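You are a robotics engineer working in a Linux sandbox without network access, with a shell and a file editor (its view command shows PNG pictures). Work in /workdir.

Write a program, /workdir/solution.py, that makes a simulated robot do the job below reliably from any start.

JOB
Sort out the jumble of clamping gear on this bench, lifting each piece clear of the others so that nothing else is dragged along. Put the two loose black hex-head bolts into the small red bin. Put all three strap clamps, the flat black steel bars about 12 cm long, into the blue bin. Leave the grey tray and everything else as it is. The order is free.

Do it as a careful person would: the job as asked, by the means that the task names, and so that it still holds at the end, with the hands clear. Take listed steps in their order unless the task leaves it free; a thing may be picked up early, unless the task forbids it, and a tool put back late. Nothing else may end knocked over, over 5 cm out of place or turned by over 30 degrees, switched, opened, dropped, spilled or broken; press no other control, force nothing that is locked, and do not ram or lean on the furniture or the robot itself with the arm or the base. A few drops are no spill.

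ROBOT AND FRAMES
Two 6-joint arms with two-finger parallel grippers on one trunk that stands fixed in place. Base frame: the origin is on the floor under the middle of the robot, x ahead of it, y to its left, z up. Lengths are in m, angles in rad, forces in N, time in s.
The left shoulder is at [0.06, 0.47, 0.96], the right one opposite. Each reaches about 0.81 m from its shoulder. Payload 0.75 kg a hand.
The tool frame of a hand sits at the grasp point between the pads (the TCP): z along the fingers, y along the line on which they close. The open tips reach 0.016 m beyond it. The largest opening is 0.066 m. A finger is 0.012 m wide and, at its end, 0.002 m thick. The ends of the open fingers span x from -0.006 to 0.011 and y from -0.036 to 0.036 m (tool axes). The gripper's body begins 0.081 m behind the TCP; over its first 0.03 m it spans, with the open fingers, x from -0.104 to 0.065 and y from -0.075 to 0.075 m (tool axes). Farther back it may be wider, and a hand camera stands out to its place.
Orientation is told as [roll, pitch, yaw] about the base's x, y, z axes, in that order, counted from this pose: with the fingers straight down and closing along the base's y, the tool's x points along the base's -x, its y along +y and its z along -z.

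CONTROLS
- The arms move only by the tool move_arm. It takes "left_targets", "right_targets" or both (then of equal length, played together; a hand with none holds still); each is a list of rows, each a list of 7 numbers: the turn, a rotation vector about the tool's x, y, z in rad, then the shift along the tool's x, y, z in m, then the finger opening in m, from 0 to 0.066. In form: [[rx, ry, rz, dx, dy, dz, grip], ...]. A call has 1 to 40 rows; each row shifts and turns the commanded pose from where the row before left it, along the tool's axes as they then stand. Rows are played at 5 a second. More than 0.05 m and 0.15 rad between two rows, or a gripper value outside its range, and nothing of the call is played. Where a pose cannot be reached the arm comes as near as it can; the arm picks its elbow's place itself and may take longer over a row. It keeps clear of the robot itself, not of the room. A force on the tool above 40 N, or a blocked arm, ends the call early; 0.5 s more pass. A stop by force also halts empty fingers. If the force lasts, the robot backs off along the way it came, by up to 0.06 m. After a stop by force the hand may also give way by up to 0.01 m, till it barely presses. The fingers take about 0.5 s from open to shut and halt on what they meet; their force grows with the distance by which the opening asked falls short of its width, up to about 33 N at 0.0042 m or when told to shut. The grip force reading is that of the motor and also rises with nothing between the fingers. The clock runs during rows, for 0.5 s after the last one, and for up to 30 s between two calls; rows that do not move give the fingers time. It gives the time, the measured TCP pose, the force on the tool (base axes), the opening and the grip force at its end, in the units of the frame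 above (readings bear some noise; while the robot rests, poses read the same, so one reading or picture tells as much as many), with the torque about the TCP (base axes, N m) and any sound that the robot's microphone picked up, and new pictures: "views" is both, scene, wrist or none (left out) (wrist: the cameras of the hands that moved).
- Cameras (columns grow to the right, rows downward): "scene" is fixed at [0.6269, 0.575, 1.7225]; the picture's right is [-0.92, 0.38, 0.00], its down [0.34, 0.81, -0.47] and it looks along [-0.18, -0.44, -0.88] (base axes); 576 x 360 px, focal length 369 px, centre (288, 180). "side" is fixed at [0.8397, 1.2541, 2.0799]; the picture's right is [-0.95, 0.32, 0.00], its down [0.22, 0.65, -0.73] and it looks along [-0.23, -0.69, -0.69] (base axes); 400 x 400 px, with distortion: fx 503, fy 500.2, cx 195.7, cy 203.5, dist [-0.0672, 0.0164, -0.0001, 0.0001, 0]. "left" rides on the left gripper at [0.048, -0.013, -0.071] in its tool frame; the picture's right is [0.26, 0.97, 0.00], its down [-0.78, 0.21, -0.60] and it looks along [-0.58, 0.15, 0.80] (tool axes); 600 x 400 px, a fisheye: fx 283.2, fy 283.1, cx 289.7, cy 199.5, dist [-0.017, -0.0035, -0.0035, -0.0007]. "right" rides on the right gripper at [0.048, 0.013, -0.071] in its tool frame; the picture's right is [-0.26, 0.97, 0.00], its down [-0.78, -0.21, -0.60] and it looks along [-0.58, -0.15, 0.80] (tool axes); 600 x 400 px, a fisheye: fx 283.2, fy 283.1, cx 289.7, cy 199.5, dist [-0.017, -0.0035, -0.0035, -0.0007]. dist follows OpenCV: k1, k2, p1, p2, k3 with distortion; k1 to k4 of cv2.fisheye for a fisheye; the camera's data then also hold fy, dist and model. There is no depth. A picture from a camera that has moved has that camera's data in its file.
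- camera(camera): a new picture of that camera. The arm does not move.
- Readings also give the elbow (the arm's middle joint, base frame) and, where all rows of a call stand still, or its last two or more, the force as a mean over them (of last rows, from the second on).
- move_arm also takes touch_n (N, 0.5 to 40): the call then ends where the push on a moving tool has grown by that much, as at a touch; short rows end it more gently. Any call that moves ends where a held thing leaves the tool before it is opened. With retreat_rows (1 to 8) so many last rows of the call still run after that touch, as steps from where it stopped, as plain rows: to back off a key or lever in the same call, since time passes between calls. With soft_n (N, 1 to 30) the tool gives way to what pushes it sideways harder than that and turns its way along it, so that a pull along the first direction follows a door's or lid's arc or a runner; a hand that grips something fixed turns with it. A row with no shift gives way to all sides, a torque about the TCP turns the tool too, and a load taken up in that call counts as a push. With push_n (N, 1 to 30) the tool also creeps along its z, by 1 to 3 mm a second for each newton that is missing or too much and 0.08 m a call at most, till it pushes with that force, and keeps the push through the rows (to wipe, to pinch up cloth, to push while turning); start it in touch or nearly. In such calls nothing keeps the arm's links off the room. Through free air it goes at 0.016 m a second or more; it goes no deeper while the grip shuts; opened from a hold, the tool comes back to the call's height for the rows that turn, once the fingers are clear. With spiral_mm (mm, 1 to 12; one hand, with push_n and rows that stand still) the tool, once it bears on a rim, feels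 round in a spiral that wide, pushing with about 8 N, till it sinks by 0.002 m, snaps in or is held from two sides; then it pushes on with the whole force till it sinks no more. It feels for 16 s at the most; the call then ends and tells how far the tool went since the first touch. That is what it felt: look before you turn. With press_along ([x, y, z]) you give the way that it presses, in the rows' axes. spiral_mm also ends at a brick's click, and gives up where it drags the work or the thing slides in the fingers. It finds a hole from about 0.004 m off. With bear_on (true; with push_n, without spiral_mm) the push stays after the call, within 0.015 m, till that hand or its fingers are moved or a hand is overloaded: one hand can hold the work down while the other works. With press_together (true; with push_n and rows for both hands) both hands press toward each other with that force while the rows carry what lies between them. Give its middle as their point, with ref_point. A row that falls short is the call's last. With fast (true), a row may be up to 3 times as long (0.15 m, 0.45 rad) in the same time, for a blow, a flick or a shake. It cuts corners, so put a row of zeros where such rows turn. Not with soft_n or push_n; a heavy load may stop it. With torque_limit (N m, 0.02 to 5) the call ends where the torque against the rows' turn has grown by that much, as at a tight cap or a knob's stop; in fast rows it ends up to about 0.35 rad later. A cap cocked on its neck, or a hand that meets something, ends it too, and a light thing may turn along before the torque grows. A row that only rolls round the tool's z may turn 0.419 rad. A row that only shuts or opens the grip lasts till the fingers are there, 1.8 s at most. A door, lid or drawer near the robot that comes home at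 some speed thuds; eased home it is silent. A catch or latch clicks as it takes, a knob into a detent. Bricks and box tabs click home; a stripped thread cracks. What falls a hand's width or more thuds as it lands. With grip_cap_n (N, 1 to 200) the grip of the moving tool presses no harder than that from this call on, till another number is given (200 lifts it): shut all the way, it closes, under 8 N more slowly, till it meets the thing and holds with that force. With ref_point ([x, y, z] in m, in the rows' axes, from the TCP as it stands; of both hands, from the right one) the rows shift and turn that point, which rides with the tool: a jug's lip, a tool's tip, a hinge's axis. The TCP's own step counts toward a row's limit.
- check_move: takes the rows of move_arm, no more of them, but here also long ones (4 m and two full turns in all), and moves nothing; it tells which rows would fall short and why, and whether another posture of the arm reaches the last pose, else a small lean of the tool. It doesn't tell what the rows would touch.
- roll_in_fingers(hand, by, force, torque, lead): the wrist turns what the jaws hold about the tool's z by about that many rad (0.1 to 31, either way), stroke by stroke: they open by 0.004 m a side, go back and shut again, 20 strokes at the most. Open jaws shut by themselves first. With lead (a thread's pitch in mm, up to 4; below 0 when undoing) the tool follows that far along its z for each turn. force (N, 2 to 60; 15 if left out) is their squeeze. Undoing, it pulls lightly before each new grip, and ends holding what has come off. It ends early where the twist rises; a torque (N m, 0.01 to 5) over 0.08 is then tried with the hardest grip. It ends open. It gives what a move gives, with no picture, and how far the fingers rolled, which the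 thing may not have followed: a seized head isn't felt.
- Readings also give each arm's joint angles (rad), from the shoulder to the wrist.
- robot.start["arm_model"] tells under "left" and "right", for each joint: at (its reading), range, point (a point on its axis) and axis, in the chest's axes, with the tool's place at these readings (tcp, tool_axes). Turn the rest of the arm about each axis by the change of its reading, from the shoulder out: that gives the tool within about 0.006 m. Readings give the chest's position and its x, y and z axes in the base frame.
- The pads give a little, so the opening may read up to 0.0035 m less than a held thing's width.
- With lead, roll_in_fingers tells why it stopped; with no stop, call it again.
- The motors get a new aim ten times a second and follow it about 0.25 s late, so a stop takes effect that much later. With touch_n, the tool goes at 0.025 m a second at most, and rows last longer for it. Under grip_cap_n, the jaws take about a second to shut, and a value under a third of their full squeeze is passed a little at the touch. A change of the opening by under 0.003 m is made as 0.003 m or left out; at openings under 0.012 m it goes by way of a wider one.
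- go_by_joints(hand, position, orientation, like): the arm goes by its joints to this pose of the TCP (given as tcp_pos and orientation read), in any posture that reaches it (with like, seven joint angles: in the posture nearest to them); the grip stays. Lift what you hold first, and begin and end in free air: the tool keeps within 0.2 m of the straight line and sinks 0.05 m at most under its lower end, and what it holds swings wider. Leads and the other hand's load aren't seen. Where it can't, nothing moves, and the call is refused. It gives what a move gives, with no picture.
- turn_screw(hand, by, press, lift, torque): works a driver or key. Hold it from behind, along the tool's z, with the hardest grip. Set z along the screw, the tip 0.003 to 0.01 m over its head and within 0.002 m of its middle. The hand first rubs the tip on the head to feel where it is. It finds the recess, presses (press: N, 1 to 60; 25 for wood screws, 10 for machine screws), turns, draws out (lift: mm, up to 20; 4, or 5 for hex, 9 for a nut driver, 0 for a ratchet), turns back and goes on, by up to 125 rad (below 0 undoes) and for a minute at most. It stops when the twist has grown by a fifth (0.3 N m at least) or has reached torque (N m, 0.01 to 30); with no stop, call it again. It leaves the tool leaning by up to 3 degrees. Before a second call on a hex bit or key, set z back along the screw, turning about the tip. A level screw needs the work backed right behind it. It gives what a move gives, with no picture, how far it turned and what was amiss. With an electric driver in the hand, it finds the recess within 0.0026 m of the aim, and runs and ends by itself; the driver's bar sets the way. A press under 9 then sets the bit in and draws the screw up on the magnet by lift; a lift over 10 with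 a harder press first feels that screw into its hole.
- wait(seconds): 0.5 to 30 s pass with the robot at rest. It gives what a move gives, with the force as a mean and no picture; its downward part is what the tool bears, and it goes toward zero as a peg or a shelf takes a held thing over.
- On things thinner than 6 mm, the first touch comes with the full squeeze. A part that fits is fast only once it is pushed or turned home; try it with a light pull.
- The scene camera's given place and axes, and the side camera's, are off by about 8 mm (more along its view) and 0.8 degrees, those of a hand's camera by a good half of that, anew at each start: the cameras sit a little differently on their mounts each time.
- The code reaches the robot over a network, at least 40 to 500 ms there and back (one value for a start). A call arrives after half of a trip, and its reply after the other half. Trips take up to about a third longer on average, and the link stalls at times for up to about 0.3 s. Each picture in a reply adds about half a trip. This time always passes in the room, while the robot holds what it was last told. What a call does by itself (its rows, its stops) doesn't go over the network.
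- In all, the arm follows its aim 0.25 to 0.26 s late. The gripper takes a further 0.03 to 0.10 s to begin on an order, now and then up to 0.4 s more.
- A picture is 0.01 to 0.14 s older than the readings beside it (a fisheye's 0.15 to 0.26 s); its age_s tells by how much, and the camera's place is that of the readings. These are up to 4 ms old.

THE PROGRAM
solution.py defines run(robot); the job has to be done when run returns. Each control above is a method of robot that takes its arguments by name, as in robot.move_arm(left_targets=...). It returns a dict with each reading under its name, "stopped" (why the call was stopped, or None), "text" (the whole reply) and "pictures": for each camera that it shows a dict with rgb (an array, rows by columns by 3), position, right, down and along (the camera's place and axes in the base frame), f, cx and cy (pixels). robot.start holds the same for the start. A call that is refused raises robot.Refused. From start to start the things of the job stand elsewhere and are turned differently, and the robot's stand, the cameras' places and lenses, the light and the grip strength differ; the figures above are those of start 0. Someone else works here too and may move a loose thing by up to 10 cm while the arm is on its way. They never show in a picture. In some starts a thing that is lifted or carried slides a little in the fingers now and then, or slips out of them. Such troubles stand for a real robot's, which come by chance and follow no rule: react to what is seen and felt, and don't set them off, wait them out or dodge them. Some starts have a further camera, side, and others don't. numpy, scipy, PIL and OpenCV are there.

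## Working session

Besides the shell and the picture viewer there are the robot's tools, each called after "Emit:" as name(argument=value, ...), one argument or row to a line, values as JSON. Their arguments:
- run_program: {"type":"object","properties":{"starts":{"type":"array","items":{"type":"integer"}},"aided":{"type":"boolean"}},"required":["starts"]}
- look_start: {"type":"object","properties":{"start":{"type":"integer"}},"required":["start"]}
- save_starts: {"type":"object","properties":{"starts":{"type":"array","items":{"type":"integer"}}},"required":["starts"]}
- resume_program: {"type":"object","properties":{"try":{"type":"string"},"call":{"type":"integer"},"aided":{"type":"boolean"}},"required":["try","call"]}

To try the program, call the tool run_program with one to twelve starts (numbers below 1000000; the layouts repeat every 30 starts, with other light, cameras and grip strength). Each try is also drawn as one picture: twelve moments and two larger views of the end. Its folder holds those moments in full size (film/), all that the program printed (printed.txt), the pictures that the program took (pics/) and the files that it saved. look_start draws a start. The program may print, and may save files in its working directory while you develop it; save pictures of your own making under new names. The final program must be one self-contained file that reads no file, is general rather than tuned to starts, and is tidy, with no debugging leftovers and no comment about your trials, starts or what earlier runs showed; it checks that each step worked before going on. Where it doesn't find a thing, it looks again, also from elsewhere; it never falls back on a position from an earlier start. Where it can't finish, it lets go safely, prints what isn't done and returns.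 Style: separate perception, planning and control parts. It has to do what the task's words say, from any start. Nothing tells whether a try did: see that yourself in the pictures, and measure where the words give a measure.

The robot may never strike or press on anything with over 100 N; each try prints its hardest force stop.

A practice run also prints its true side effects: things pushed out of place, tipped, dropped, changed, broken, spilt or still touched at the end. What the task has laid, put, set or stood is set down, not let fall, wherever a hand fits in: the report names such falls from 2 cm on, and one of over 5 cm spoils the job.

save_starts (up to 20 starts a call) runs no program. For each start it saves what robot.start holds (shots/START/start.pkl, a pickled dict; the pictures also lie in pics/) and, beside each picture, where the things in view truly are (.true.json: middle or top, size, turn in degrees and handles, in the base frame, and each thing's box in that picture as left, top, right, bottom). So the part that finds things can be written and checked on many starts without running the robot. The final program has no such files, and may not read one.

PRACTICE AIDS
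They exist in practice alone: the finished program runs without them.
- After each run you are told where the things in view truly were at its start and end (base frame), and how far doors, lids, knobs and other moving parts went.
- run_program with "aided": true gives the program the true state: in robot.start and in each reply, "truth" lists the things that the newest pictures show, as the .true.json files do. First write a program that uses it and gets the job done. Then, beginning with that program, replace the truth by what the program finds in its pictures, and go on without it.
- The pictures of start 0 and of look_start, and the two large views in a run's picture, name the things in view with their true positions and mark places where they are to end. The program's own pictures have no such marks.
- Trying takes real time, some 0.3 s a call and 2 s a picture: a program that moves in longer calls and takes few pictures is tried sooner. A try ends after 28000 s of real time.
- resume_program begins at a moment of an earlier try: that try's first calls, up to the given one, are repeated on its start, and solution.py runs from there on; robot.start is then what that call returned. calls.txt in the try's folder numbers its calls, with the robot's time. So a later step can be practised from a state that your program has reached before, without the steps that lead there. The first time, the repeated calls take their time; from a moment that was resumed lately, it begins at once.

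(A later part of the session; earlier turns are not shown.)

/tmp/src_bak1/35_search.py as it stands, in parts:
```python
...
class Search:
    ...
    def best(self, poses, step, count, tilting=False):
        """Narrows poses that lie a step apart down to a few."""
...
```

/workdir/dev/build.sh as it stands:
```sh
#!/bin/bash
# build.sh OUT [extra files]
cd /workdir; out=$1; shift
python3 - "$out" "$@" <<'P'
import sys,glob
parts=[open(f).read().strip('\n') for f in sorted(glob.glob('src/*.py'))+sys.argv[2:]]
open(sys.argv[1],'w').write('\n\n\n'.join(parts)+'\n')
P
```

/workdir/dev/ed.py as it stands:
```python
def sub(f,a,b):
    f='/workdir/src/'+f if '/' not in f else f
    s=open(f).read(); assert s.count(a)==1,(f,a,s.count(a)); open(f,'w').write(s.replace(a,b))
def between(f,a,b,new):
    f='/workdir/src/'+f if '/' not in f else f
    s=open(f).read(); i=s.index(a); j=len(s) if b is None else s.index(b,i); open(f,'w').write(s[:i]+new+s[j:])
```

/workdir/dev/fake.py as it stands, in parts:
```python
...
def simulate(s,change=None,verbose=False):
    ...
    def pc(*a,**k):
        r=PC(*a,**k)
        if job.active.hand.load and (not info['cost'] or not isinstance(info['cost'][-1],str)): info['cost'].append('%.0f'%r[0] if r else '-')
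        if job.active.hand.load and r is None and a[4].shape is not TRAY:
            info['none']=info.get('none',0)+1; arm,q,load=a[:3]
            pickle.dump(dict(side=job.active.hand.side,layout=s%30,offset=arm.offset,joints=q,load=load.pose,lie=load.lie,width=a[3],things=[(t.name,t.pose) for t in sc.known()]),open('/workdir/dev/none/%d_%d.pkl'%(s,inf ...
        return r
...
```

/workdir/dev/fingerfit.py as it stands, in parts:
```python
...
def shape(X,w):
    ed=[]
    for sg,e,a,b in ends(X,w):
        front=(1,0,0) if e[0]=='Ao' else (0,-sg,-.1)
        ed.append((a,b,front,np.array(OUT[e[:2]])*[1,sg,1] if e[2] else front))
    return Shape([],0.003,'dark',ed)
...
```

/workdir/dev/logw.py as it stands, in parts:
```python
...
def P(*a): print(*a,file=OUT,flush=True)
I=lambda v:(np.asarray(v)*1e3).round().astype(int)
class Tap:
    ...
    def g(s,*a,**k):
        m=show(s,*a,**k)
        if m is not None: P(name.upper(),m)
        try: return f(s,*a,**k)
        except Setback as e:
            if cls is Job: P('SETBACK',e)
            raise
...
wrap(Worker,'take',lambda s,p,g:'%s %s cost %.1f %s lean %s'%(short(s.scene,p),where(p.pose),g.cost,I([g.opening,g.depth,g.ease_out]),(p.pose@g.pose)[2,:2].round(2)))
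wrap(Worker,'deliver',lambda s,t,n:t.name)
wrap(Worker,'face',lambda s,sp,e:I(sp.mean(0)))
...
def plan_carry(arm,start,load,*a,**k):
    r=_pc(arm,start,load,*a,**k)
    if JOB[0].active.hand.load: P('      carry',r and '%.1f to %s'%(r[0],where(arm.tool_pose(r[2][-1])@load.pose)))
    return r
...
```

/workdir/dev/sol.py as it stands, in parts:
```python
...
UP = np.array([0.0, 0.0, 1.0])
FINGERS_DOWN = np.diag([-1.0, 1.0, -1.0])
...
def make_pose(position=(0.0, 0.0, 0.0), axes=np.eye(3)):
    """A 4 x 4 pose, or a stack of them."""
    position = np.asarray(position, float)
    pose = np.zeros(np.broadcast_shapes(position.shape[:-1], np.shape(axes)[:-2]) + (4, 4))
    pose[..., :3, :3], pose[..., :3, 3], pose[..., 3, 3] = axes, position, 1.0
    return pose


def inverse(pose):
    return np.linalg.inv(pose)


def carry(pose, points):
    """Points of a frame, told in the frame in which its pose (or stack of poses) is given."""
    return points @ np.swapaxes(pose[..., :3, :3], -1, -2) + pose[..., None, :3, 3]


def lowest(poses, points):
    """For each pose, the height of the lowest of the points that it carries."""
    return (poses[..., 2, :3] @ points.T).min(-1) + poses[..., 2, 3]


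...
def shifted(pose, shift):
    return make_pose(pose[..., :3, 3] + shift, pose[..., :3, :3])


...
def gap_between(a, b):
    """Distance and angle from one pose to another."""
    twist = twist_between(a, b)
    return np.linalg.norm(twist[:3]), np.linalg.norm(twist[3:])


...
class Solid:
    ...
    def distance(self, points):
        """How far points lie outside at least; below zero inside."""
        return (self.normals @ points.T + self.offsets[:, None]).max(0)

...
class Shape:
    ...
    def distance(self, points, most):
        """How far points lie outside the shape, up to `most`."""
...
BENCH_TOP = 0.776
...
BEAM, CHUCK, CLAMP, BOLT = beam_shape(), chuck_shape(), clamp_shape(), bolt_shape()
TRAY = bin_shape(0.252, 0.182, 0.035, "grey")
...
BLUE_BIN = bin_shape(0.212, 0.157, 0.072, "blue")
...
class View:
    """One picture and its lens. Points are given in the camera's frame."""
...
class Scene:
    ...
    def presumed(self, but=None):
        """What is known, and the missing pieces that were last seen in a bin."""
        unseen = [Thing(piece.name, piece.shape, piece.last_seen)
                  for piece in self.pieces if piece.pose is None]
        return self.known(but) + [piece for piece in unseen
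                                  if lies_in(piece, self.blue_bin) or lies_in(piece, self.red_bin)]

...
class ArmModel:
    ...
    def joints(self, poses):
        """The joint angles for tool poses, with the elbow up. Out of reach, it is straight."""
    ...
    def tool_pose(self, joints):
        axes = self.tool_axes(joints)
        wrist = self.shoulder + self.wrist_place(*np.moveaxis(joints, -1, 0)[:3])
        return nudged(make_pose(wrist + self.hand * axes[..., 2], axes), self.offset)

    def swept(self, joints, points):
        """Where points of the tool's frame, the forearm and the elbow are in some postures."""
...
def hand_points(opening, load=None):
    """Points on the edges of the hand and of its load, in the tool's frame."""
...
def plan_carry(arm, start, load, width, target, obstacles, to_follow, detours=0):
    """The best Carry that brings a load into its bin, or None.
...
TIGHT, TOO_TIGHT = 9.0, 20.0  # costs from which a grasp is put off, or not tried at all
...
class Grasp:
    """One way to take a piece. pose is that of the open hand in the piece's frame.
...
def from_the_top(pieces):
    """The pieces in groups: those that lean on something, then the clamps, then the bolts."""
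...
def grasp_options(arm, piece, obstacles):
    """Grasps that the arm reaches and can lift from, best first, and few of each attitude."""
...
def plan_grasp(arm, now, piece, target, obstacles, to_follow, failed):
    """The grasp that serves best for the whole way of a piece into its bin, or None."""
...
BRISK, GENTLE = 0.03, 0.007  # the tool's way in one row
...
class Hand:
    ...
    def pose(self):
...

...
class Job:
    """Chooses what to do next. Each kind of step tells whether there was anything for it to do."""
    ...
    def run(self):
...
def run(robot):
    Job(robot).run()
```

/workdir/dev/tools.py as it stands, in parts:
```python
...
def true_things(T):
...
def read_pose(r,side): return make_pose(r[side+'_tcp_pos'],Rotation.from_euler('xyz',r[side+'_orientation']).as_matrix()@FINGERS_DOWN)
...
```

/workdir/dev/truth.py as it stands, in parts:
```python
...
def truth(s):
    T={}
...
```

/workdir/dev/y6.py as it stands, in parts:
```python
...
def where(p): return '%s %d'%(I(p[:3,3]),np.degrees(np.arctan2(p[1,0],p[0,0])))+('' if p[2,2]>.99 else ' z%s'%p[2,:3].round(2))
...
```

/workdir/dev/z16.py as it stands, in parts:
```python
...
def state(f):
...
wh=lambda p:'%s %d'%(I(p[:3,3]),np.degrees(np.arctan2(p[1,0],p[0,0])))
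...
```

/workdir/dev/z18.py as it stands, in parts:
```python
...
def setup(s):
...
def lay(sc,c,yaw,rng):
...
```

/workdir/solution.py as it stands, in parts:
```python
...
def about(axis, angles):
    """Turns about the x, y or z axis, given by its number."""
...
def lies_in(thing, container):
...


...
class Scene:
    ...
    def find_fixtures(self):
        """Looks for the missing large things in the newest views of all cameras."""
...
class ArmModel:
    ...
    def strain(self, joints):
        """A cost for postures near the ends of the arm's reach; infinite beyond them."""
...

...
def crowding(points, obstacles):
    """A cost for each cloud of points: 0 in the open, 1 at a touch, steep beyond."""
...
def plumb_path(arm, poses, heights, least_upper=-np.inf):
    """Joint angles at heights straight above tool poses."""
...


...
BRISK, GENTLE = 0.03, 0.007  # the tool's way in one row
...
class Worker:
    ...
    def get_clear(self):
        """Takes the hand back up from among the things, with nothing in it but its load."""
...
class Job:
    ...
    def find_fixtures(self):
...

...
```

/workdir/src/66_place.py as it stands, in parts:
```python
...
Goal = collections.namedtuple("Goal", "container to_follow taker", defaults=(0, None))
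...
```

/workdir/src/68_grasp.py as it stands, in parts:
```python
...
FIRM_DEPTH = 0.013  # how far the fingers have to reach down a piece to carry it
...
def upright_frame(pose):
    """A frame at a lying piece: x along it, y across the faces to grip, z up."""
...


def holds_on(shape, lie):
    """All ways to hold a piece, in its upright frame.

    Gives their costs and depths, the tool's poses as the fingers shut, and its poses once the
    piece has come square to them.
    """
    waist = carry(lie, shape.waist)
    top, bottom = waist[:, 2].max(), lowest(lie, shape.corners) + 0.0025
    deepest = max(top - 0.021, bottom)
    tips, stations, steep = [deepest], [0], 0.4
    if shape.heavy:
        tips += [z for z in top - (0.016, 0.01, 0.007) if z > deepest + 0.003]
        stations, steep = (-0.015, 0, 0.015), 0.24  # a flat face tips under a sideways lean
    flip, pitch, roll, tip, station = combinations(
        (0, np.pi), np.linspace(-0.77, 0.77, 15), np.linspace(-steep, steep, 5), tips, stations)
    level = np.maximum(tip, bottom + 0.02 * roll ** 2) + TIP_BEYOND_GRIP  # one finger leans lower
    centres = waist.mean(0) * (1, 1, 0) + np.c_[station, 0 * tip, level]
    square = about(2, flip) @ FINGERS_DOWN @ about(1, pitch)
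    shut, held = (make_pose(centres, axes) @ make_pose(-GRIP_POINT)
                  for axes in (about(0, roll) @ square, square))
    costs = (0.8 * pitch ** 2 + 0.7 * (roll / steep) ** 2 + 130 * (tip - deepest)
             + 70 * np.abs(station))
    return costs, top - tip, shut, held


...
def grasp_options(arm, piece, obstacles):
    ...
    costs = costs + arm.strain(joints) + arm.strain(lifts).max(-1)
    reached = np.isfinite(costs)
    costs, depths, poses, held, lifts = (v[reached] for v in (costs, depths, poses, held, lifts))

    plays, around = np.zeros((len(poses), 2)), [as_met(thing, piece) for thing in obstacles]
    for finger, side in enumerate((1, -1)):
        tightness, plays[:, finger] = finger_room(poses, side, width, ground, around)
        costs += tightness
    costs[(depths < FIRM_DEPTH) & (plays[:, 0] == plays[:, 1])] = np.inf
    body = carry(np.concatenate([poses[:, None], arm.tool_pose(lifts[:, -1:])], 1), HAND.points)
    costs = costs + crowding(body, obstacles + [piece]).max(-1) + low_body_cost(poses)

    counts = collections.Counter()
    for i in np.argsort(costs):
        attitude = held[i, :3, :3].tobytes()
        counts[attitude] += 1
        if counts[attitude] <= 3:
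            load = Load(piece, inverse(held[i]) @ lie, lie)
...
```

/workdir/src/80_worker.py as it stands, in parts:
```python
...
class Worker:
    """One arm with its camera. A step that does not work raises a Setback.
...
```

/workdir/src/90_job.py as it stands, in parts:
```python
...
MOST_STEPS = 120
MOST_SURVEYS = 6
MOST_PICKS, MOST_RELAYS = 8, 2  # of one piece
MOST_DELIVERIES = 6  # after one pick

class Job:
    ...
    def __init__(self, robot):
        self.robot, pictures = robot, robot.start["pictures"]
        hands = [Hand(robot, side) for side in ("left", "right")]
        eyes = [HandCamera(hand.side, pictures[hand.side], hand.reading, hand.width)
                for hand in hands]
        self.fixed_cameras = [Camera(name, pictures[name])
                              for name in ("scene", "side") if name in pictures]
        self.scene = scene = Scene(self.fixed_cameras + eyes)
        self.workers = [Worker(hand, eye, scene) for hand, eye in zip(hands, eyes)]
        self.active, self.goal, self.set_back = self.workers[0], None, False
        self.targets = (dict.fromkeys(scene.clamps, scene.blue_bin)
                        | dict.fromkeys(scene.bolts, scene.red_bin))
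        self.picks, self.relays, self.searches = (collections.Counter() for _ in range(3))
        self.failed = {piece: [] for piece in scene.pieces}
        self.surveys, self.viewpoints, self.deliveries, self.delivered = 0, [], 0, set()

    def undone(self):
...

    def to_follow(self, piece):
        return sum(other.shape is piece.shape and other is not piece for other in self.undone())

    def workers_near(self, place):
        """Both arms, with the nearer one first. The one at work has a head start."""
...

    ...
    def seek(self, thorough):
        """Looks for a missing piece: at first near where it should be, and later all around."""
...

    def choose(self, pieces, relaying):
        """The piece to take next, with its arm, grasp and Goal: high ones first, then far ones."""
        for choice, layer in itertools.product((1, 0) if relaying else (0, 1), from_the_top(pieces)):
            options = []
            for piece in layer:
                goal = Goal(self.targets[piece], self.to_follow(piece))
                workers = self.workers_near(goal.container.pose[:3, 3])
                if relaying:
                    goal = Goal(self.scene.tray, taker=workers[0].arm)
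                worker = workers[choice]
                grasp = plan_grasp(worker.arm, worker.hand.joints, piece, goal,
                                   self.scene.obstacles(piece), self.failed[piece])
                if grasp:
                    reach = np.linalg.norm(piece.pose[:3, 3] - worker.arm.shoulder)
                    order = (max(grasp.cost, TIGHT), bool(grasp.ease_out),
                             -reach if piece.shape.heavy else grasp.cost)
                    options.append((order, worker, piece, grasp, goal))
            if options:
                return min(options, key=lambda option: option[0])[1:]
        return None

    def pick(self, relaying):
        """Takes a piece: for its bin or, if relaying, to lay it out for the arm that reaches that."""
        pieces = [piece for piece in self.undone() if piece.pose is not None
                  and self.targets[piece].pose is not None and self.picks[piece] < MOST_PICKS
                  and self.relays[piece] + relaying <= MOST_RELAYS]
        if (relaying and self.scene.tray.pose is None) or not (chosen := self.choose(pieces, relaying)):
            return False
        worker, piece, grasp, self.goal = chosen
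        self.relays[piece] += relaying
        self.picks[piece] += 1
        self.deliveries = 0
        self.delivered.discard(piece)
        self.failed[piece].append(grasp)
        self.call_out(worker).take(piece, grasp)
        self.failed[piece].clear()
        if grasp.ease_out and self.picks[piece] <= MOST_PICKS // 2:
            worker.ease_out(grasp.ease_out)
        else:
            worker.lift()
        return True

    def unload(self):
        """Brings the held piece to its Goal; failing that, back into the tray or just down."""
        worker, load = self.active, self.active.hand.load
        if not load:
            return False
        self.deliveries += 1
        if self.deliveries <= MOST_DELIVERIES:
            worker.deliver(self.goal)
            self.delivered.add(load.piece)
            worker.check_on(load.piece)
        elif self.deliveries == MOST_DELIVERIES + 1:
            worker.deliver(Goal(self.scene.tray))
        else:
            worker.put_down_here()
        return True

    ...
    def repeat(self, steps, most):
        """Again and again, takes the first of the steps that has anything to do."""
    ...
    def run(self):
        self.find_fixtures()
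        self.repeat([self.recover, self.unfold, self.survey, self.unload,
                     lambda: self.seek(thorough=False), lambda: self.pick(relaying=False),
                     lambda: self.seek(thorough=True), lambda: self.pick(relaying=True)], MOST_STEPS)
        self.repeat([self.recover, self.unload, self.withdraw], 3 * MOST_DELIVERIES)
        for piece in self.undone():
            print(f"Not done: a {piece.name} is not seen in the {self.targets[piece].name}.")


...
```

```bash
cd /workdir; export OMP_NUM_THREADS=1; PYTHONPATH=dev:$PYTHONPATH python3 - <<'P'
from ed import *
f='src/90_job.py'
sub(f,'''MOST_PICKS, MOST_RELAYS = 8, 2  # of one piece
''','''MOST_RELAYS = 4
MOST_PICKS = 8  # of one piece
''')
sub(f,'''        self.picks, self.relays, self.searches = (collections.Counter() for _ in range(3))
''','''        self.picks, self.searches, self.relays = collections.Counter(), collections.Counter(), 0
''')
sub(f,'''    def to_follow(self, piece):
        return sum(other.shape is piece.shape and other is not piece for other in self.undone())

''','')
between(f,'    def choose(self','        self.picks[piece] += 1','''    def straight_to_bin(self, piece):
        """The arms that may take a piece to its bin, with the better one first, and its Goal."""
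        to_follow = sum(other.shape is piece.shape for other in self.undone()) - 1
        target = self.targets[piece]
        return self.workers_near(target.pose[:3, 3]), Goal(target, to_follow)

    def by_way_of_tray(self, piece):
        """The same for laying it out in the tray, ready for the arm that is nearer to its bin."""
        near, far = self.workers_near(self.targets[piece].pose[:3, 3])
        return (far, near), Goal(self.scene.tray, taker=near.arm)

    def choose(self, assign):
        """The piece to take next, with its arm, grasp and Goal: high ones first, then far ones."""
        pieces = [piece for piece in self.undone() if piece.pose is not None
                  and self.targets[piece].pose is not None and self.picks[piece] < MOST_PICKS]
        for choice, layer in itertools.product((0, 1), from_the_top(pieces)):
            options = []
            for piece in layer:
                workers, goal = assign(piece)
                worker, obstacles = workers[choice], self.scene.obstacles(piece)
                grasp = plan_grasp(worker.arm, worker.hand.joints, piece, goal, obstacles,
                                   self.failed[piece])
                if grasp:
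                    reach = np.linalg.norm(piece.pose[:3, 3] - worker.arm.shoulder)
                    order = (max(grasp.cost, TIGHT), bool(grasp.ease_out),
                             -reach if piece.shape.heavy else grasp.cost)
                    options.append((order, worker, piece, grasp, goal))
            if options:
                return min(options, key=lambda option: option[0])[1:]
        return None

    def pick(self, assign):
        if not (chosen := self.choose(assign)):
            return False
        worker, piece, grasp, self.goal = chosen
''')
sub(f,'''    def unload(self):''','''    def relay(self):
        """Takes up a piece that no arm can bring to its bin from where it lies."""
        self.relays += 1
        return (self.relays <= MOST_RELAYS and self.scene.tray.pose is not None
                and self.pick(self.by_way_of_tray))

    def unload(self):''')
between(f,'        self.repeat([self.recover, self.unfold','        self.repeat([self.recover, self.unload, self.withdraw','''        self.repeat([self.recover, self.unfold, self.survey, self.unload,
                     lambda: self.seek(thorough=False), lambda: self.pick(self.straight_to_bin),
                     lambda: self.seek(thorough=True), self.relay], MOST_STEPS)
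''')
# dev tools
sub('/workdir/dev/logw.py',"lambda s,t,n:t.name)","lambda s,g:g.container.name)")
sub('/workdir/dev/logw.py',"P('      carry',r and","P('      carry',k.get('duck'),r and")
sub('/workdir/dev/fake.py',"a[4].shape is not TRAY","a[4].container.shape is not TRAY and k.get('duck')>.008")
P
awk 'length>100{print FILENAME": "FNR": "length}' src/*.py; dev/build.sh dev/sol.py; cd dev; cat > z20.py <<'P'
"""z20.py files...: way_to in saved no-way states, with the beam lowered by 0, 3 and 6 mm"""
from z16 import *
import time
S=pickle.load(open('s275.pkl','rb'))
for f in sys.argv[1:]:
  for low in (0,.003,.006):
    arm,q,load,tg,O=state(S[int(f)] if f.isdigit() else f); t0=time.time()
    for t in O:
        if t.shape is BEAM: t.pose=shifted(t.pose,-low*UP)
    for duck in (0,.005,.009):
        if p:=plan_carry(arm,q,load,.0197,Goal(tg),O,60,duck): break
    if p:
        sw=arm.swept(np.vstack([p.route,p.way_down[:2]]),hand_points(.0197,load)); gap=lambda sh:I(min(sh.distance(carry(inverse(t.pose),sw),.05).min() for t in O if t.shape is sh))
    print(f,I(low),'duck',duck,p and '%.1f to %s beam %d bin %d'%(p.cost,wh(arm.tool_pose(p.way_down[-1])@load.pose),gap(BEAM),gap(BLUE_BIN)),'%.0fs'%(time.time()-t0),flush=True)
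P
(python3 z20.py none/65_1.pkl none/65_4.pkl 6 > /tmp/o1 2>&1 & python3 z20.py 1 3 4 > /tmp/o2 2>&1; wait); cat /tmp/o1 /tmp/o2
```

```text
none/65_1.pkl 0 duck 0.005 11.7 to [538 276 803] -67 beam 7 bin 9 3s
none/65_1.pkl 3 duck 0.005 28.3 to [538 276 803] -67 beam 5 bin 9 4s
none/65_1.pkl 6 duck 0.009 20.9 to [538 276 803] -67 beam 6 bin 5 8s
none/65_4.pkl 0 duck 0.005 11.3 to [538 276 803] -67 beam 4 bin 3 2s
none/65_4.pkl 3 duck 0.005 20.0 to [538 276 803] -67 beam 1 bin 9 2s
none/65_4.pkl 6 duck 0.005 31.8 to [564 315 839] -17 beam 0 bin 6 7s
6 0 duck 0.005 26.5 to [567 310 842] -14 beam 7 bin 9 3s
6 3 duck 0.005 37.2 to [572 272 847] -14 beam 5 bin 9 8s
6 6 duck 0.009 28.6 to [567 310 842] -14 beam 6 bin 5 12s
1 0 duck 0 25.4 to [563 309 846] -15 beam 9 bin 9 6s
1 3 duck 0 26.0 to [560 309 838] -15 beam 8 bin 8 6s
1 6 duck 0 30.7 to [563 309 846] -15 beam 6 bin 9 12s
3 0 duck 0 24.1 to [565 310 838] -14 beam 7 bin 8 2s
3 3 duck 0 26.3 to [567 310 843] -14 beam 7 bin 8 1s
3 6 duck 0 34.9 to [565 310 838] -14 beam 6 bin 8 5s
4 0 duck 0 26.5 to [565 310 838] -14 beam 6 bin 8 1s
4 3 duck 0 34.3 to [566 310 842] -14 beam 6 bin 6 5s
4 6 duck 0 40.4 to [565 310 838] -14 beam 5 bin 8 3s
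```

```bash
cd /workdir/dev; export OMP_NUM_THREADS=1; cat > z21.py <<'P'
"""z21.py run lastpic: the real Job with kinematic moves, fed with a clean run's pictures; states with a load -> z21.pkl"""
from y6 import *
import sol
name,last=sys.argv[1],int(sys.argv[2]); D='/workdir/runs/%s/pics/'%name
def pic(f): p=json.load(open(D+f+'.json')); p['rgb']=np.array(Image.open(D+f+'.png').convert('RGB')); return p
class R:
    class Refused(Exception): pass
    start=dict(start(int(name.split('start')[1])%30))
R.start['pictures']={c:pic('000_'+c) for c in ('scene','side','left','right') if os.path.exists(D+'000_%s.png'%c)}
NOM={s:inverse(read_pose(start(0),s))@View(start(0)['pictures'][s]).pose for s in ('left','right')}
for s in NOM:
    p=View(R.start['pictures'][s]).pose@inverse(NOM[s]); R.start[s+'_tcp_pos']=p[:3,3]; R.start[s+'_orientation']=Rotation.from_matrix(p[:3,:3]@FINGERS_DOWN).as_euler('xyz')
job=Job(R()); sc=job.scene; fs=[f[:-4] for f in sorted(os.listdir(D)) if f.endswith('png') and f[:3]!='000']; S=[]; cur=['']
class Done(BaseException): pass
def mk(w):
    h=w.hand; tk=w.take
    def follow(path,pace=BRISK,may_touch=False):
        if h.load and may_touch and lowest(h.arm.tool_pose(path[-1])@h.load.pose,h.load.shape.corners)<BENCH_TOP+.002: return .005*UP
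        h.joints=np.array(path[-1]); h.reading=h.motors.tool_pose(h.joints)
        if not h.load and h.opening>0: h.width=h.opening
        return np.zeros(3)
    def grip(o): h.opening=o; h.width=o or w.gw-.0003
    def picture():
        f=cur[0]=fs.pop(0)
        if int(f[:3])>last: raise Done
        p=pic(f); r=View(p).pose@inverse(NOM[h.side]); g=gap_between(r,h.reading); print(f,'off %d mm %.2f'%(1e3*g[0],g[1]),'WRONG SIDE'*(f[4:]!=h.side),flush=True)
        h.reading=r; h.joints=h.motors.joints(r); return p
    def take(p,g): w.gw=g.width; print('  take',where(p.pose)); tk(p,g)
    h.follow,h.grip,h.picture,w.take=follow,grip,picture,take
for w in job.workers: mk(w)
PC=sol.plan_carry
def pc(arm,q,load,*a,**k):
    r=PC(arm,q,load,*a,**k)
    if job.active.hand.load:
        print('  carry',k.get('duck'),I(load.pose[:3,3]),r and '%.1f %s'%(r.cost,where(arm.tool_pose(r.way_down[-1])@load.pose)),'| bin',where(sc.blue_bin.pose),'beam',where(sc.beam.pose),[where(t.pose) for t in sc.presumed() if t.shape is CLAMP],flush=True)
        S.append(dict(pic=cur[0],side=job.active.hand.side,offset=arm.offset,joints=q,load=load.pose,lie=load.lie,things=[(t.name,t.pose) for t in sc.presumed()]))
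    return r
sol.plan_carry=pc
try: job.run()
except Done: pass
pickle.dump(S,open('z21.pkl','wb'))
P
timeout 570 python3 z21.py 058_start275 103 2>&1 | cut -c1-230
```

```text
008_right off 4 mm 0.02 
010_right off 4 mm 0.01 
  take [336  72 796] 89
016_left off 4 mm 0.11 
019_left off 2 mm 0.11 
024_left off 6 mm 0.06 
  carry 0.0 [ 0  1 15] 13.7 [575 270 797] 113 | bin [594 274 776] -175 beam [389 -92 776] -119 ['[272  73 796] 88', '[324 148 797] -3']
027_left off 5 mm 0.02 
  carry 0.0 [ 0  0 16] 12.0 [575 270 797] 113 | bin [594 274 776] -175 beam [389 -92 776] -119 ['[271  73 796] 89', '[324 148 797] -2']
029_left off 2 mm 0.01 
  carry 0.0 [-1  1 22] 9.4 [575 270 797] 113 | bin [594 274 776] -175 beam [389 -92 776] -119 ['[271  73 796] 89', '[323 149 797] -1']
041_left off 3 mm 0.04 
  take [272  73 796] 88
044_left off 3 mm 0.01 
046_left off 1 mm 0.01 
051_left off 6 mm 0.03 
  carry 0.0 [ 2  0 15] 10.9 [617 274 803] 113 | bin [594 275 776] -175 beam [389 -91 776] -119 ['[323 150 797] 0', '[575 268 796] 111']
053_left off 2 mm 0.03 
  carry 0.0 [ 1  0 15] 11.5 [617 273 805] 93 z[-0.1  -0.24  0.97] | bin [594 275 776] -175 beam [389 -91 776] -119 ['[323 150 797] 0', '[575 268 796] 111']
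056_left off 6 mm 0.43 
  carry 0.0 [ 1 -1 15] 8.1 [617 275 803] 113 | bin [594 276 776] -175 beam [389 -91 776] -119 ['[323 149 797] 0', '[575 269 796] 111']
067_left off 8 mm 0.01 
  take [323 150 797] 0
071_left off 7 mm 0.03 
073_left off 4 mm 0.03 
  take [322 131 796] 0
087_left off 3 mm 0.02 
089_left off 1 mm 0.01 
093_left off 4 mm 0.01 
  carry 0.0 [ 0  0 15] 11.8 [533 275 797] -66 | bin [595 277 776] -175 beam [389 -91 776] -119 ['[619 273 797] 113', '[575 269 796] 112']
097_left off 6 mm 0.01 
  carry 0.0 [-3  0 24] 24.9 [561 300 838] -15 | bin [595 276 776] -175 beam [389 -91 776] -119 ['[620 273 797] 113', '[575 269 796] 112']
101_left off 6 mm 0.01 
  carry 0.0 [-1 -1 27] 24.4 [561 313 838] -14 | bin [596 278 776] -175 beam [389 -91 776] -119 ['[622 272 796] 115', '[575 269 796] 112']
102_left off 23 mm 0.09 
  carry 0.0 [-4  0 29] None | bin [597 278 776] -175 beam [389 -91 776] -119 ['[622 272 796] 115', '[575 269 796] 112']
  carry 0.005 [-4  0 29] 24.2 [563 314 840] -14 | bin [597 278 776] -175 beam [389 -91 776] -119 ['[622 272 796] 115', '[575 269 796] 112']
103_left off 21 mm 0.08 
  carry 0.0 [-4  0 29] None | bin [597 278 776] -175 beam [389 -91 776] -119 ['[623 272 796] 115', '[575 269 796] 112']
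  carry 0.005 [-4  0 29] 31.6 [562 314 839] -14 | bin [597 278 776] -175 beam [389 -91 776] -119 ['[623 272 796] 115', '[575 269 796] 112']
```

```bash
cd /workdir/dev; export OMP_NUM_THREADS=1; cat > z22.py <<'P'
"""z22.py layout:k ...: harness from 'two clamps and the bolts in their bins, last clamp flat as in z18 case k'"""
import z18,fake
from fake import *
for a in sys.argv[1:]:
    s,K=map(int,a.split(':')); job,sc,c=z18.setup(s); rng=np.random.default_rng(s)
    for k,yaw in enumerate((np.arange(4)*np.pi/4+np.pi*rng.integers(2,size=4))[:K+1]): z18.lay(sc,c,yaw,rng)
    def change(A,rng):
        for t,u in zip([t for t in A if t.shape is CLAMP],sc.clamps): t.pose=u.pose
        for i,t in enumerate(t for t in A if t.shape is BOLT): t.pose=sc.red_bin.pose@make_pose((0,.04*i-.02,0))@BOLT.lies[0]
        return 'yaw %d at %s'%(np.degrees(yaw),I(c.pose[:2,3]))
    tk=Worker.take; lg=Worker.let_go; notes=[]
    def take(w,p,g): notes.append('%s%s %d'%(w.hand.side[0],I(p.pose[:2,3]),np.degrees(np.arctan2(p.pose[1,0],p.pose[0,0])))); tk(w,p,g)
    Worker.take=take; simulate(s,change); Worker.take=tk; print('    ',s,*notes,flush=True)
P
(python3 z22.py 8:1 18:1 20:1 21:1 25:1 29:1 7:1 > /tmp/o1 2>&1 & python3 z22.py 5:0 5:1 5:2 > /tmp/o2 2>&1 &) ; for i in $(seq 110); do pgrep -f z22.py >/dev/null || break; sleep 5; done; cut -c1-230 /tmp/o1 /tmp/o2
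```

```text
8 chuck 50 beam 32,27 q3 0.51 bin -3 pc -9 lean 0.56 tilt 0.24  2>11 4 5 4 5>18 yaw 45 at [ 492 -105] 28s
     8 r[ 492 -105] 45 l[477 -60] 109 l[498 -52] 109 l[517 -45] 109 l[540 -37] 109
18 chuck 50 beam 32,17 q3 0.51 bin -1 pc 16 lean 0.24 tilt 0.24  2 2 4>11 2 3>4 yaw 45 at [513 -53] 46s
     18 r[513 -53] 45 r[529 -71] 45 r[545 -88] 45 l[471 -14] 109 l[489  -7] 109
20 chuck 50 beam 50,23 q3 0.91 bin 10 pc 50 lean 0.25 tilt 0.25  2 3 2 2 yaw 45 at [435 -60] 38s Not done: a strap clamp is not seen in the
     20 r[435 -60] 45 r[451 -77] 45 r[440 -66] 45 r[456 -84] 45
21 chuck 50 beam 50,21 q3 0.85 bin 26 pc 50 lean 0.24 tilt 0.24  2 2 2 2 yaw 225 at [449 -70] 47s Not done: a strap clamp is not seen in the
     21 r[449 -70] -135 r[465 -88] -134 r[454 -76] -134 r[470 -94] -134
25 chuck 50 beam 19,18 q3 0.55 bin 0 pc 0 lean 0.52 tilt 0.25  2 2 4>9 2 3>5 yaw 45 at [459 -36] 53s
     25 r[459 -36] 45 r[475 -54] 44 r[492 -72] 44 l[441  11] -19 l[434  -8] -19
29 chuck 50 beam 13,22 q3 0.46 bin -2 pc 5 lean 0.57 tilt 0.26  2 2 2 3>9 2>11 yaw 45 at [ 443 -117] 75s
     29 r[ 443 -117] 45 r[ 459 -134] 44 r[ 446 -124] 44 r[ 431 -110] 44 l[423 -11] 109
7 chuck 50 beam 17,20 q3 0.55 bin 0 pc -4 lean 0.27 tilt 0.26  3 3 2>8 1 2>15 yaw 225 at [416 -64] 106s
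     7 r[416 -64] -135 r[432 -82] -135 r[420 -71] -135 l[374  -7] -70 l[391  -1] -70
5 chuck 20 beam 11,27 q3 0.55 bin -3 pc -4 lean 0.99 tilt 0.41  1>5 6 6 4 4>20 yaw 180 at [307  20] 146s
     5 r[307  20] 180 l[276  14] 109 l[287  23] 108 l[261  22] 107 l[277  27] 107
5 chuck 20 beam 7,12 q3 0.42 bin -3 pc -7 lean 2.18 tilt 0.27  7 2 2 10>25 yaw 225 at [293  37] 144s Setback: the hand's way is not free
     5 l[293  37] -135 r[310  21] -134 r[326   2] -134 l[342 -16] -134
5 chuck 20 beam 16,17 q3 0.70 bin -3 pc 0 lean 0.53 tilt 0.32  1 2>3 1 2 2>15 yaw 90 at [260 -13] 147s
     5 r[260 -13] 90 r[276 -13] 89 l[271  86] 109 l[289  93] 109 l[265  88] 109
```

```bash
cd /workdir/dev; export OMP_NUM_THREADS=1; cat > z23.py <<'P'
from z18 import *
import sol
G=sol.Grasp.__init__
def init(s,cost,shut,width,depth,plays,load): G(s,cost,shut,width,depth,plays,load); s.plays=plays
sol.Grasp.__init__=init
def show(tag,arm,c,O):
    Gs=list(grasp_options(arm,c,O)); best={}
    for g in Gs: best.setdefault(int(I(g.depth)),g)
    print(tag,' | '.join('d%d %.1f %s'%(d,g.cost,I(g.plays)) for d,g in sorted(best.items())))
for s in (0,5,8,20):
    job,sc,c=setup(s); rng=np.random.default_rng(s); T=true_things(truth(s)); w=max((t for t in T if t.shape is CLAMP),key=lambda t:t.pose[1,3])
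    show('%d wall'%s,job.workers[0].arm,w,[t for t in T if t.shape is not CLAMP])
    for yaw in (0,.8,1.6):
        lay(sc,c,yaw,rng); show('   flat %.1f'%yaw,job.workers[int(s>5)].arm,c,sc.obstacles(c))
P
python3 z23.py; grep -n "margin" ../src/10_geometry.py; sed -n 130,170p ../src/10_geometry.py
```

```text
0 wall d7 3.7 [12  4] | d10 3.4 [12  4] | d16 15.3 [ 4 12]
   flat 0.0 d7 3.1 [ 9 12] | d10 2.5 [12  9] | d17 3.1 [12  4]
   flat 0.8 
   flat 1.6 d7 1.9 [ 9 12] | d10 1.6 [ 9 12] | d17 14.3 [12  4]
5 wall d7 3.7 [12  4] | d10 3.4 [12  4] | d16 12.6 [ 4 12] | d21 32.9 [ 4 12]
   flat 0.0 d7 2.4 [ 9 12] | d10 2.3 [ 9 12] | d17 1.3 [9 9]
   flat 0.8 d7 2.3 [ 9 12] | d10 2.1 [ 9 12] | d17 1.3 [9 9]
   flat 1.6 d7 2.3 [12  9] | d10 2.1 [ 9 12] | d17 1.4 [9 9]
8 wall d7 3.8 [12  4] | d10 3.7 [12  4] | d16 14.0 [12  4]
   flat 0.0 d7 2.7 [ 9 12] | d10 2.1 [12  9] | d17 3.3 [ 4 12]
   flat 0.8 d7 2.4 [ 9 12] | d10 2.3 [ 9 12] | d17 2.6 [ 4 12]
   flat 1.6 d7 1.7 [12  9] | d10 1.2 [ 9 12] | d17 1.4 [9 9]
20 wall d7 3.7 [12  4] | d10 3.4 [12  4] | d16 15.3 [ 4 12]
   flat 0.0 d7 2.3 [12  9] | d10 2.1 [ 9 12] | d17 1.5 [9 9]
   flat 0.8 d7 2.5 [ 9 12] | d10 2.3 [12  9] | d17 2.5 [12  4]
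   flat 1.6 d7 1.6 [12  9] | d10 1.3 [12  9] | d17 2.0 [ 4 12]
137:    A hand has to stay out of the shape's bulk, and likes to keep its margin from it.
160:        self.bulk, self.margin = self, 0.008
class Shape:
    """Convex solids, with points along the edges by which the shape is seen.

    An edge with the same normal for both faces is a line drawn on that face.
    tint names the measure of colour that is higher on the shape than around it, if any is.
    core holds points well inside its outline, and lies the attitudes in which it can rest.
    A search tries places that lie a step apart, with turns within yaw_range.
    A hand has to stay out of the shape's bulk, and likes to keep its margin from it.
    """

    def __init__(self, solids, spacing, tint=None, edges=None):
        self.solids, self.tint = [Solid(s) for s in solids], tint
        if edges is None:
            edges = [edge for solid in self.solids for edge in solid.edges()]
        rows = []
        for a, b, n, m in edges:
            a, b = np.asarray(a, float), np.asarray(b, float)
            if np.cross(n, m) @ (b - a) < 0:
                n, m = m, n
            count = max(1, round(np.linalg.norm(b - a) / spacing))
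            rows += [[a + (b - a) * (i + 0.5) / count, unit(b - a), n, m] for i in range(count)]
        self.points, self.tangents, *self.faces = np.array(rows, float).transpose(1, 0, 2)
        likeness = (self.faces[0] * self.faces[1]).sum(1)
        self.sharp = (likeness < 0.4) | (likeness > 0.9999)
        self.lengthwise = np.abs(self.tangents[:, 0]) > 0.8
        self.corners = np.vstack([solid.corners for solid in self.solids] or [self.points])
        self.low, self.high = self.corners.min(0), self.corners.max(0)
        self.ends = np.array([self.low, self.high]) * (1, 0, 0)
        self.envelope, self.radius = Solid(self.corners), np.abs(self.corners[:, 0]).max()
        self.polarity, self.play = np.ones(len(self.points)), 0.0005
        self.bulk, self.margin = self, 0.008
        self.lies, self.core = np.eye(4)[None], self.corners
        self.rank, self.step, self.yaw_range = OVERHEAD, 0.03, (0, 2 * np.pi)

    def distance(self, points, most):
        """How far points lie outside the shape, up to `most`."""
        near = np.abs(points - (self.low + self.high) / 2) < (self.high - self.low) / 2 + most
        near = near[..., 0] & near[..., 1] & near[..., 2]
        distances, close = np.full(near.shape, most), points[near]
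        distances[near] = np.min([solid.distance(close) for solid in self.solids], 0, initial=most)
        return distances
```

```bash
cd /workdir; export OMP_NUM_THREADS=1; PYTHONPATH=dev:$PYTHONPATH python3 - <<'P'
from ed import *
sub('src/68_grasp.py','''    costs[(depths < FIRM_DEPTH) & (plays[:, 0] == plays[:, 1])] = np.inf
''','''    beside_wall = np.ptp(plays, axis=1) > 0.004
    costs[(depths < FIRM_DEPTH) & ~beside_wall] = np.inf
''')
P
dev/build.sh dev/sol.py; cd dev; python3 z23.py; (python3 z22.py 8:1 18:1 20:1 21:1 25:1 29:1 7:1 > /tmp/o1 2>&1 & python3 z22.py 5:0 5:1 5:2 > /tmp/o2 2>&1 &) ; for i in $(seq 105); do pgrep -f z22.py >/dev/null || break; sleep 5; done; cut -c1-230 /tmp/o1 /tmp/o2
```

```text
0 wall d7 3.7 [12  4] | d10 3.4 [12  4] | d16 15.3 [ 4 12]
   flat 0.0 d7 inf [12 12] | d10 3.7 [ 6 12] | d17 3.1 [12  4]
   flat 0.8 
   flat 1.6 d7 2.2 [ 6 12] | d10 1.8 [ 6 12] | d17 2.1 [4 9]
5 wall d7 3.7 [12  4] | d10 3.4 [12  4] | d16 12.6 [ 4 12] | d21 32.9 [ 4 12]
   flat 0.0 d7 6.6 [12  6] | d10 2.8 [ 6 12] | d17 1.3 [9 9]
   flat 0.8 d7 5.4 [12  4] | d10 2.7 [ 6 12] | d17 1.3 [9 9]
   flat 1.6 d10 2.7 [12  6] | d17 1.4 [9 9]
8 wall d7 3.8 [12  4] | d10 3.7 [12  4] | d16 14.0 [12  4]
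   flat 0.0 d7 3.9 [ 6 12] | d10 3.5 [12  6] | d17 3.1 [4 9]
   flat 0.8 d10 2.9 [ 6 12] | d17 2.6 [ 4 12]
   flat 1.6 d7 2.8 [ 6 12] | d10 1.9 [ 6 12] | d17 1.4 [9 9]
20 wall d7 3.7 [12  4] | d10 3.4 [12  4] | d16 15.3 [ 4 12]
   flat 0.0 d7 6.6 [ 6 12] | d10 2.8 [12  6] | d17 1.5 [9 9]
   flat 0.8 d7 6.4 [12  4] | d10 3.1 [ 6 12] | d17 2.5 [12  4]
   flat 1.6 d7 2.0 [ 6 12] | d10 1.6 [ 6 12] | d17 1.7 [9 6]
8 chuck 50 beam 31,27 q3 0.51 bin -3 pc -9 lean 0.56 tilt 0.24  2>11 4 5 7 6>18 yaw 45 at [ 492 -105] 34s
     8 r[ 492 -105] 45 l[477 -60] 109 l[498 -52] 109 l[520 -45] 109 l[542 -37] 109
18 chuck 50 beam 20,17 q3 0.48 bin 1 pc 18 lean 0.72 tilt 0.26  3 3 4>11 2>7 yaw 45 at [513 -53] 49s
     18 r[513 -53] 45 r[529 -71] 45 r[545 -88] 45 l[471 -14] 109
20 chuck 50 beam 24,23 q3 0.55 bin 0 pc -5 lean 0.87 tilt 0.28  3 2>10 4 2>16 yaw 45 at [435 -60] 84s
     20 r[435 -60] 45 r[451 -77] 45 l[421 -38] 109 l[441 -31] 109
21 chuck 50 beam 50,19 q3 0.85 bin 16 pc 50 lean 0.24 tilt 0.24  3 3 3 2 yaw 225 at [449 -70] 55s Not done: a strap clamp is not seen in the
     21 r[449 -70] -135 r[465 -87] -134 r[453 -76] -134 r[469 -93] -134
25 chuck 50 beam 12,34 q3 0.55 bin 0 pc 0 lean 0.62 tilt 0.24  3>8 4 4 4 4>10 yaw 45 at [459 -36] 106s
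     25 r[459 -36] 45 l[421 -14] 109 l[439  -7] 109 l[461   1] 109 l[441  -4] 108
29 chuck 50 beam 28,22 q3 0.55 bin -3 pc 2 lean 0.24 tilt 0.13  2>9 2>10 yaw 45 at [ 443 -117] 25s
     29 r[ 443 -117] 45 l[421 -14] 109
7 chuck 50 beam 24,23 q3 0.55 bin 2 pc -9 lean 0.18 tilt 0.12  3>8 2 1>17 yaw 225 at [416 -64] 82s
     7 r[416 -64] -135 l[374  18] -70 l[394  25] -70
5 chuck 20 beam 8,27 q3 0.55 bin -3 pc -8 lean 0.99 tilt 0.33  1>5 5 8 5 4>22 yaw 180 at [307  20] 161s
     5 r[307  20] 180 l[276  14] 109 l[251  10] 109 l[261  18] 108 l[272  24] 108
5 chuck 20 beam 8,50 q3 1.19 bin -3 pc -7 lean 0.95 tilt 0.26  8>24 yaw 225 at [293  37] 41s
     5 l[293  37] -135
5 chuck 20 beam 13,25 q3 0.70 bin -3 pc 0 lean 0.33 tilt 0.26  5 2>4 2>16 yaw 90 at [260 -13] 97s
     5 l[260 -13] 90 r[279 -13] 89 l[271  86] 109
```

```bash
cd /workdir; export OMP_NUM_THREADS=1; PYTHONPATH=dev:$PYTHONPATH python3 - <<'P'
from ed import *
sub('src/68_grasp.py','''    beside_wall = np.ptp(plays, axis=1) > 0.004
    costs[(depths < FIRM_DEPTH) & ~beside_wall] = np.inf
''','''    costs[(depths < FIRM_DEPTH) & (plays[:, 0] == plays[:, 1])] = np.inf
''')
sub('src/68_grasp.py','''    if shape.heavy:
        tips += [z for z in top - (0.016, 0.01, 0.007) if z > deepest + 0.003]
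        stations''','''    if deepest > bottom:  # a tall piece stands out over a rim beside it
        tips += list(top - (0.016, 0.01, 0.007))
    if shape.heavy:
        stations''')
P
dev/build.sh dev/sol.py; cd dev; python3 - <<'P'
from tools import *
for sh in (CLAMP,BOLT):
    for l in sh.lies:
        lie=inverse(upright_frame(l))@l; print(sh.heavy,sorted(set(I(holds_on(sh,lie)[1]))))
P
```

```text
True [np.int64(7), np.int64(10), np.int64(16), np.int64(21)]
True [np.int64(17)]
True [np.int64(17)]
False [np.int64(14)]
False [np.int64(7), np.int64(10), np.int64(16), np.int64(21)]
```

```bash
cd /workdir; export OMP_NUM_THREADS=1; PYTHONPATH=dev:$PYTHONPATH python3 - <<'P'
from ed import *
sub('src/68_grasp.py','''    if deepest > bottom:  # a tall piece stands out over a rim beside it
        tips += list(top - (0.016, 0.01, 0.007))
    if shape.heavy:
        stations, steep = (-0.015, 0, 0.015), 0.24  # a flat face tips under a sideways lean
''','''    if shape.heavy:
        stations, steep = (-0.015, 0, 0.015), 0.24  # a flat face tips under a sideways lean
    if shape.heavy and deepest > bottom:  # standing on its edge, it rises above the tray's rim
        tips += list(top - (0.016, 0.01, 0.007))
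''')
P
dev/build.sh dev/sol.py; cd dev; (python3 z22.py 8:1 18:1 20:1 21:1 25:1 29:1 7:1 23:1 19:1 > /tmp/o1 2>&1 & python3 z22.py 5:0 5:1 5:2 5:3 > /tmp/o2 2>&1 &) ; for i in $(seq 110); do pgrep -f z22.py >/dev/null || break; sleep 5; done; cut -c1-230 /tmp/o1 /tmp/o2
```

```text
8 chuck 50 beam 35,27 q3 0.51 bin -3 pc -9 lean 0.66 tilt 0.13  2>11 5>18 yaw 45 at [ 492 -105] 20s
     8 r[ 492 -105] 45 l[477 -60] 109
18 chuck 50 beam 20,30 q3 0.48 bin 1 pc 18 lean 0.72 tilt 0.26  4>10 2>7 yaw 45 at [513 -53] 16s
     18 r[513 -53] 45 l[471 -14] 109
20 chuck 50 beam 33,25 q3 0.59 bin -2 pc 0 lean 0.25 tilt 0.00  3>9 5>8 yaw 45 at [435 -60] 37s
     20 r[435 -60] 45 l[421 -13] 109
21 chuck 50 beam 29,21 q3 0.55 bin 0 pc -8 lean 0.55 tilt 0.07  3>9 2>17 yaw 225 at [449 -70] 33s
     21 r[449 -70] -135 l[420 -33] -70
25 chuck 50 beam 23,34 q3 0.56 bin -3 pc -1 lean 0.36 tilt 0.13  3>8 5>12 yaw 45 at [459 -36] 32s
     25 r[459 -36] 45 l[421 -14] 109
29 chuck 50 beam 28,22 q3 0.55 bin -3 pc 2 lean 0.24 tilt 0.13  2>9 2>10 yaw 45 at [ 443 -117] 26s
     29 r[ 443 -117] 45 l[421 -14] 109
7 chuck 50 beam 7,50 q3 0.25 bin -3 pc -9 lean 1.23 tilt 0.09  17>26 yaw 225 at [416 -64] 29s
     7 l[416 -64] -135
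23 chuck 50 beam 27,35 q3 0.55 bin -3 pc -8 lean 0.30 tilt 0.06  2>8 2>17 yaw 225 at [444 -44] 32s
     23 r[444 -44] -135 l[424  -7] -70
19 chuck 50 beam 18,33 q3 0.30 bin -3 pc -9 lean 1.01 tilt 0.08  7>23 yaw 45 at [459 -26] 18s
     19 l[459 -26] 45
5 chuck 20 beam 6,27 q3 0.55 bin -3 pc -9 lean 0.99 tilt 0.13  1>5 4>27 yaw 180 at [307  20] 80s
     5 r[307  20] 180 l[276  14] 109
5 chuck 20 beam 8,50 q3 1.19 bin -3 pc -7 lean 0.95 tilt 0.26  8>24 yaw 225 at [293  37] 36s
     5 l[293  37] -135
5 chuck 20 beam 6,50 q3 1.21 bin -3 pc -9 lean 0.54 tilt 0.00  8>24 yaw 90 at [260 -13] 43s
     5 l[260 -13] 90
5 chuck 20 beam 13,50 q3 1.02 bin -2 pc -9 lean 0.62 tilt 0.13  8>23 yaw 315 at [320  13] 78s
     5 l[320  13] -45
```

```bash
cd /workdir; export OMP_NUM_THREADS=1; cat > dev/exp14.py <<'P'
def main(job):
    """leave the wall clamp to the last, topple it at 45 degrees with the right arm, then let the job go on"""
    sc=job.scene; job.find_fixtures(); und=job.undone
    def hidden():
        L=[c for c in sc.clamps if c.pose is not None and lies_in(c,sc.tray)]
        return [p for p in und() if not (L and p is max(L,key=lambda c:c.pose[1,3]))]
    steps=[job.recover,job.unfold,job.survey,job.unload,lambda:job.seek(False),lambda:job.pick(job.straight_to_bin),lambda:job.seek(True)]
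    job.undone=hidden; job.repeat(steps,60); job.undone=und; P('=== SETUP')
    for _ in range(4):
        if job.active.hand.load: break
        job.repeat([job.recover,lambda:job.seek(False),lambda:job.pick(job.by_way_of_tray)],1)
    w=job.active; h=w.hand; c=h.load.piece
    best=None
    for yaw in (np.pi/4,5*np.pi/4):
        for roll in (.62,-.62):
            p=make_pose(sc.tray.pose[:3,3]+(0,-.02,0),about(2,yaw)@about(0,roll))@h.load.lie
            p=shifted(p,(BENCH_TOP+.007-lowest(p,CLAMP.corners))*UP)@inverse(h.load.pose)
            way=plumb_path(w.arm,p,np.linspace(.05,0,4)); cost=np.abs(way[0]-h.joints).sum()+w.arm.strain(way).max()+crowding(w.arm.swept(way,hand_points(.04,h.load)),sc.obstacles()).max()
            if best is None or cost<best[0]: best=cost,way
    P('topple cost',best[0]); way=best[1]; h.follow([way[0]]); w.way_out=way[::-1]; h.follow(way[1:],GENTLE,True)
    c.last_seen=h.pose@h.load.pose; h.load=None; h.grip(.06); w.get_clear(); P('=== GO ON'); job.picks.clear()
    job.repeat(steps+[job.relay],60); job.repeat([job.recover,job.unload,job.withdraw],18); print('undone',len(job.undone()))
P
dev/build.sh solution.py dev/logw.py dev/exp14.py; python3 -c "import solution"
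```

```text
(no output)
```

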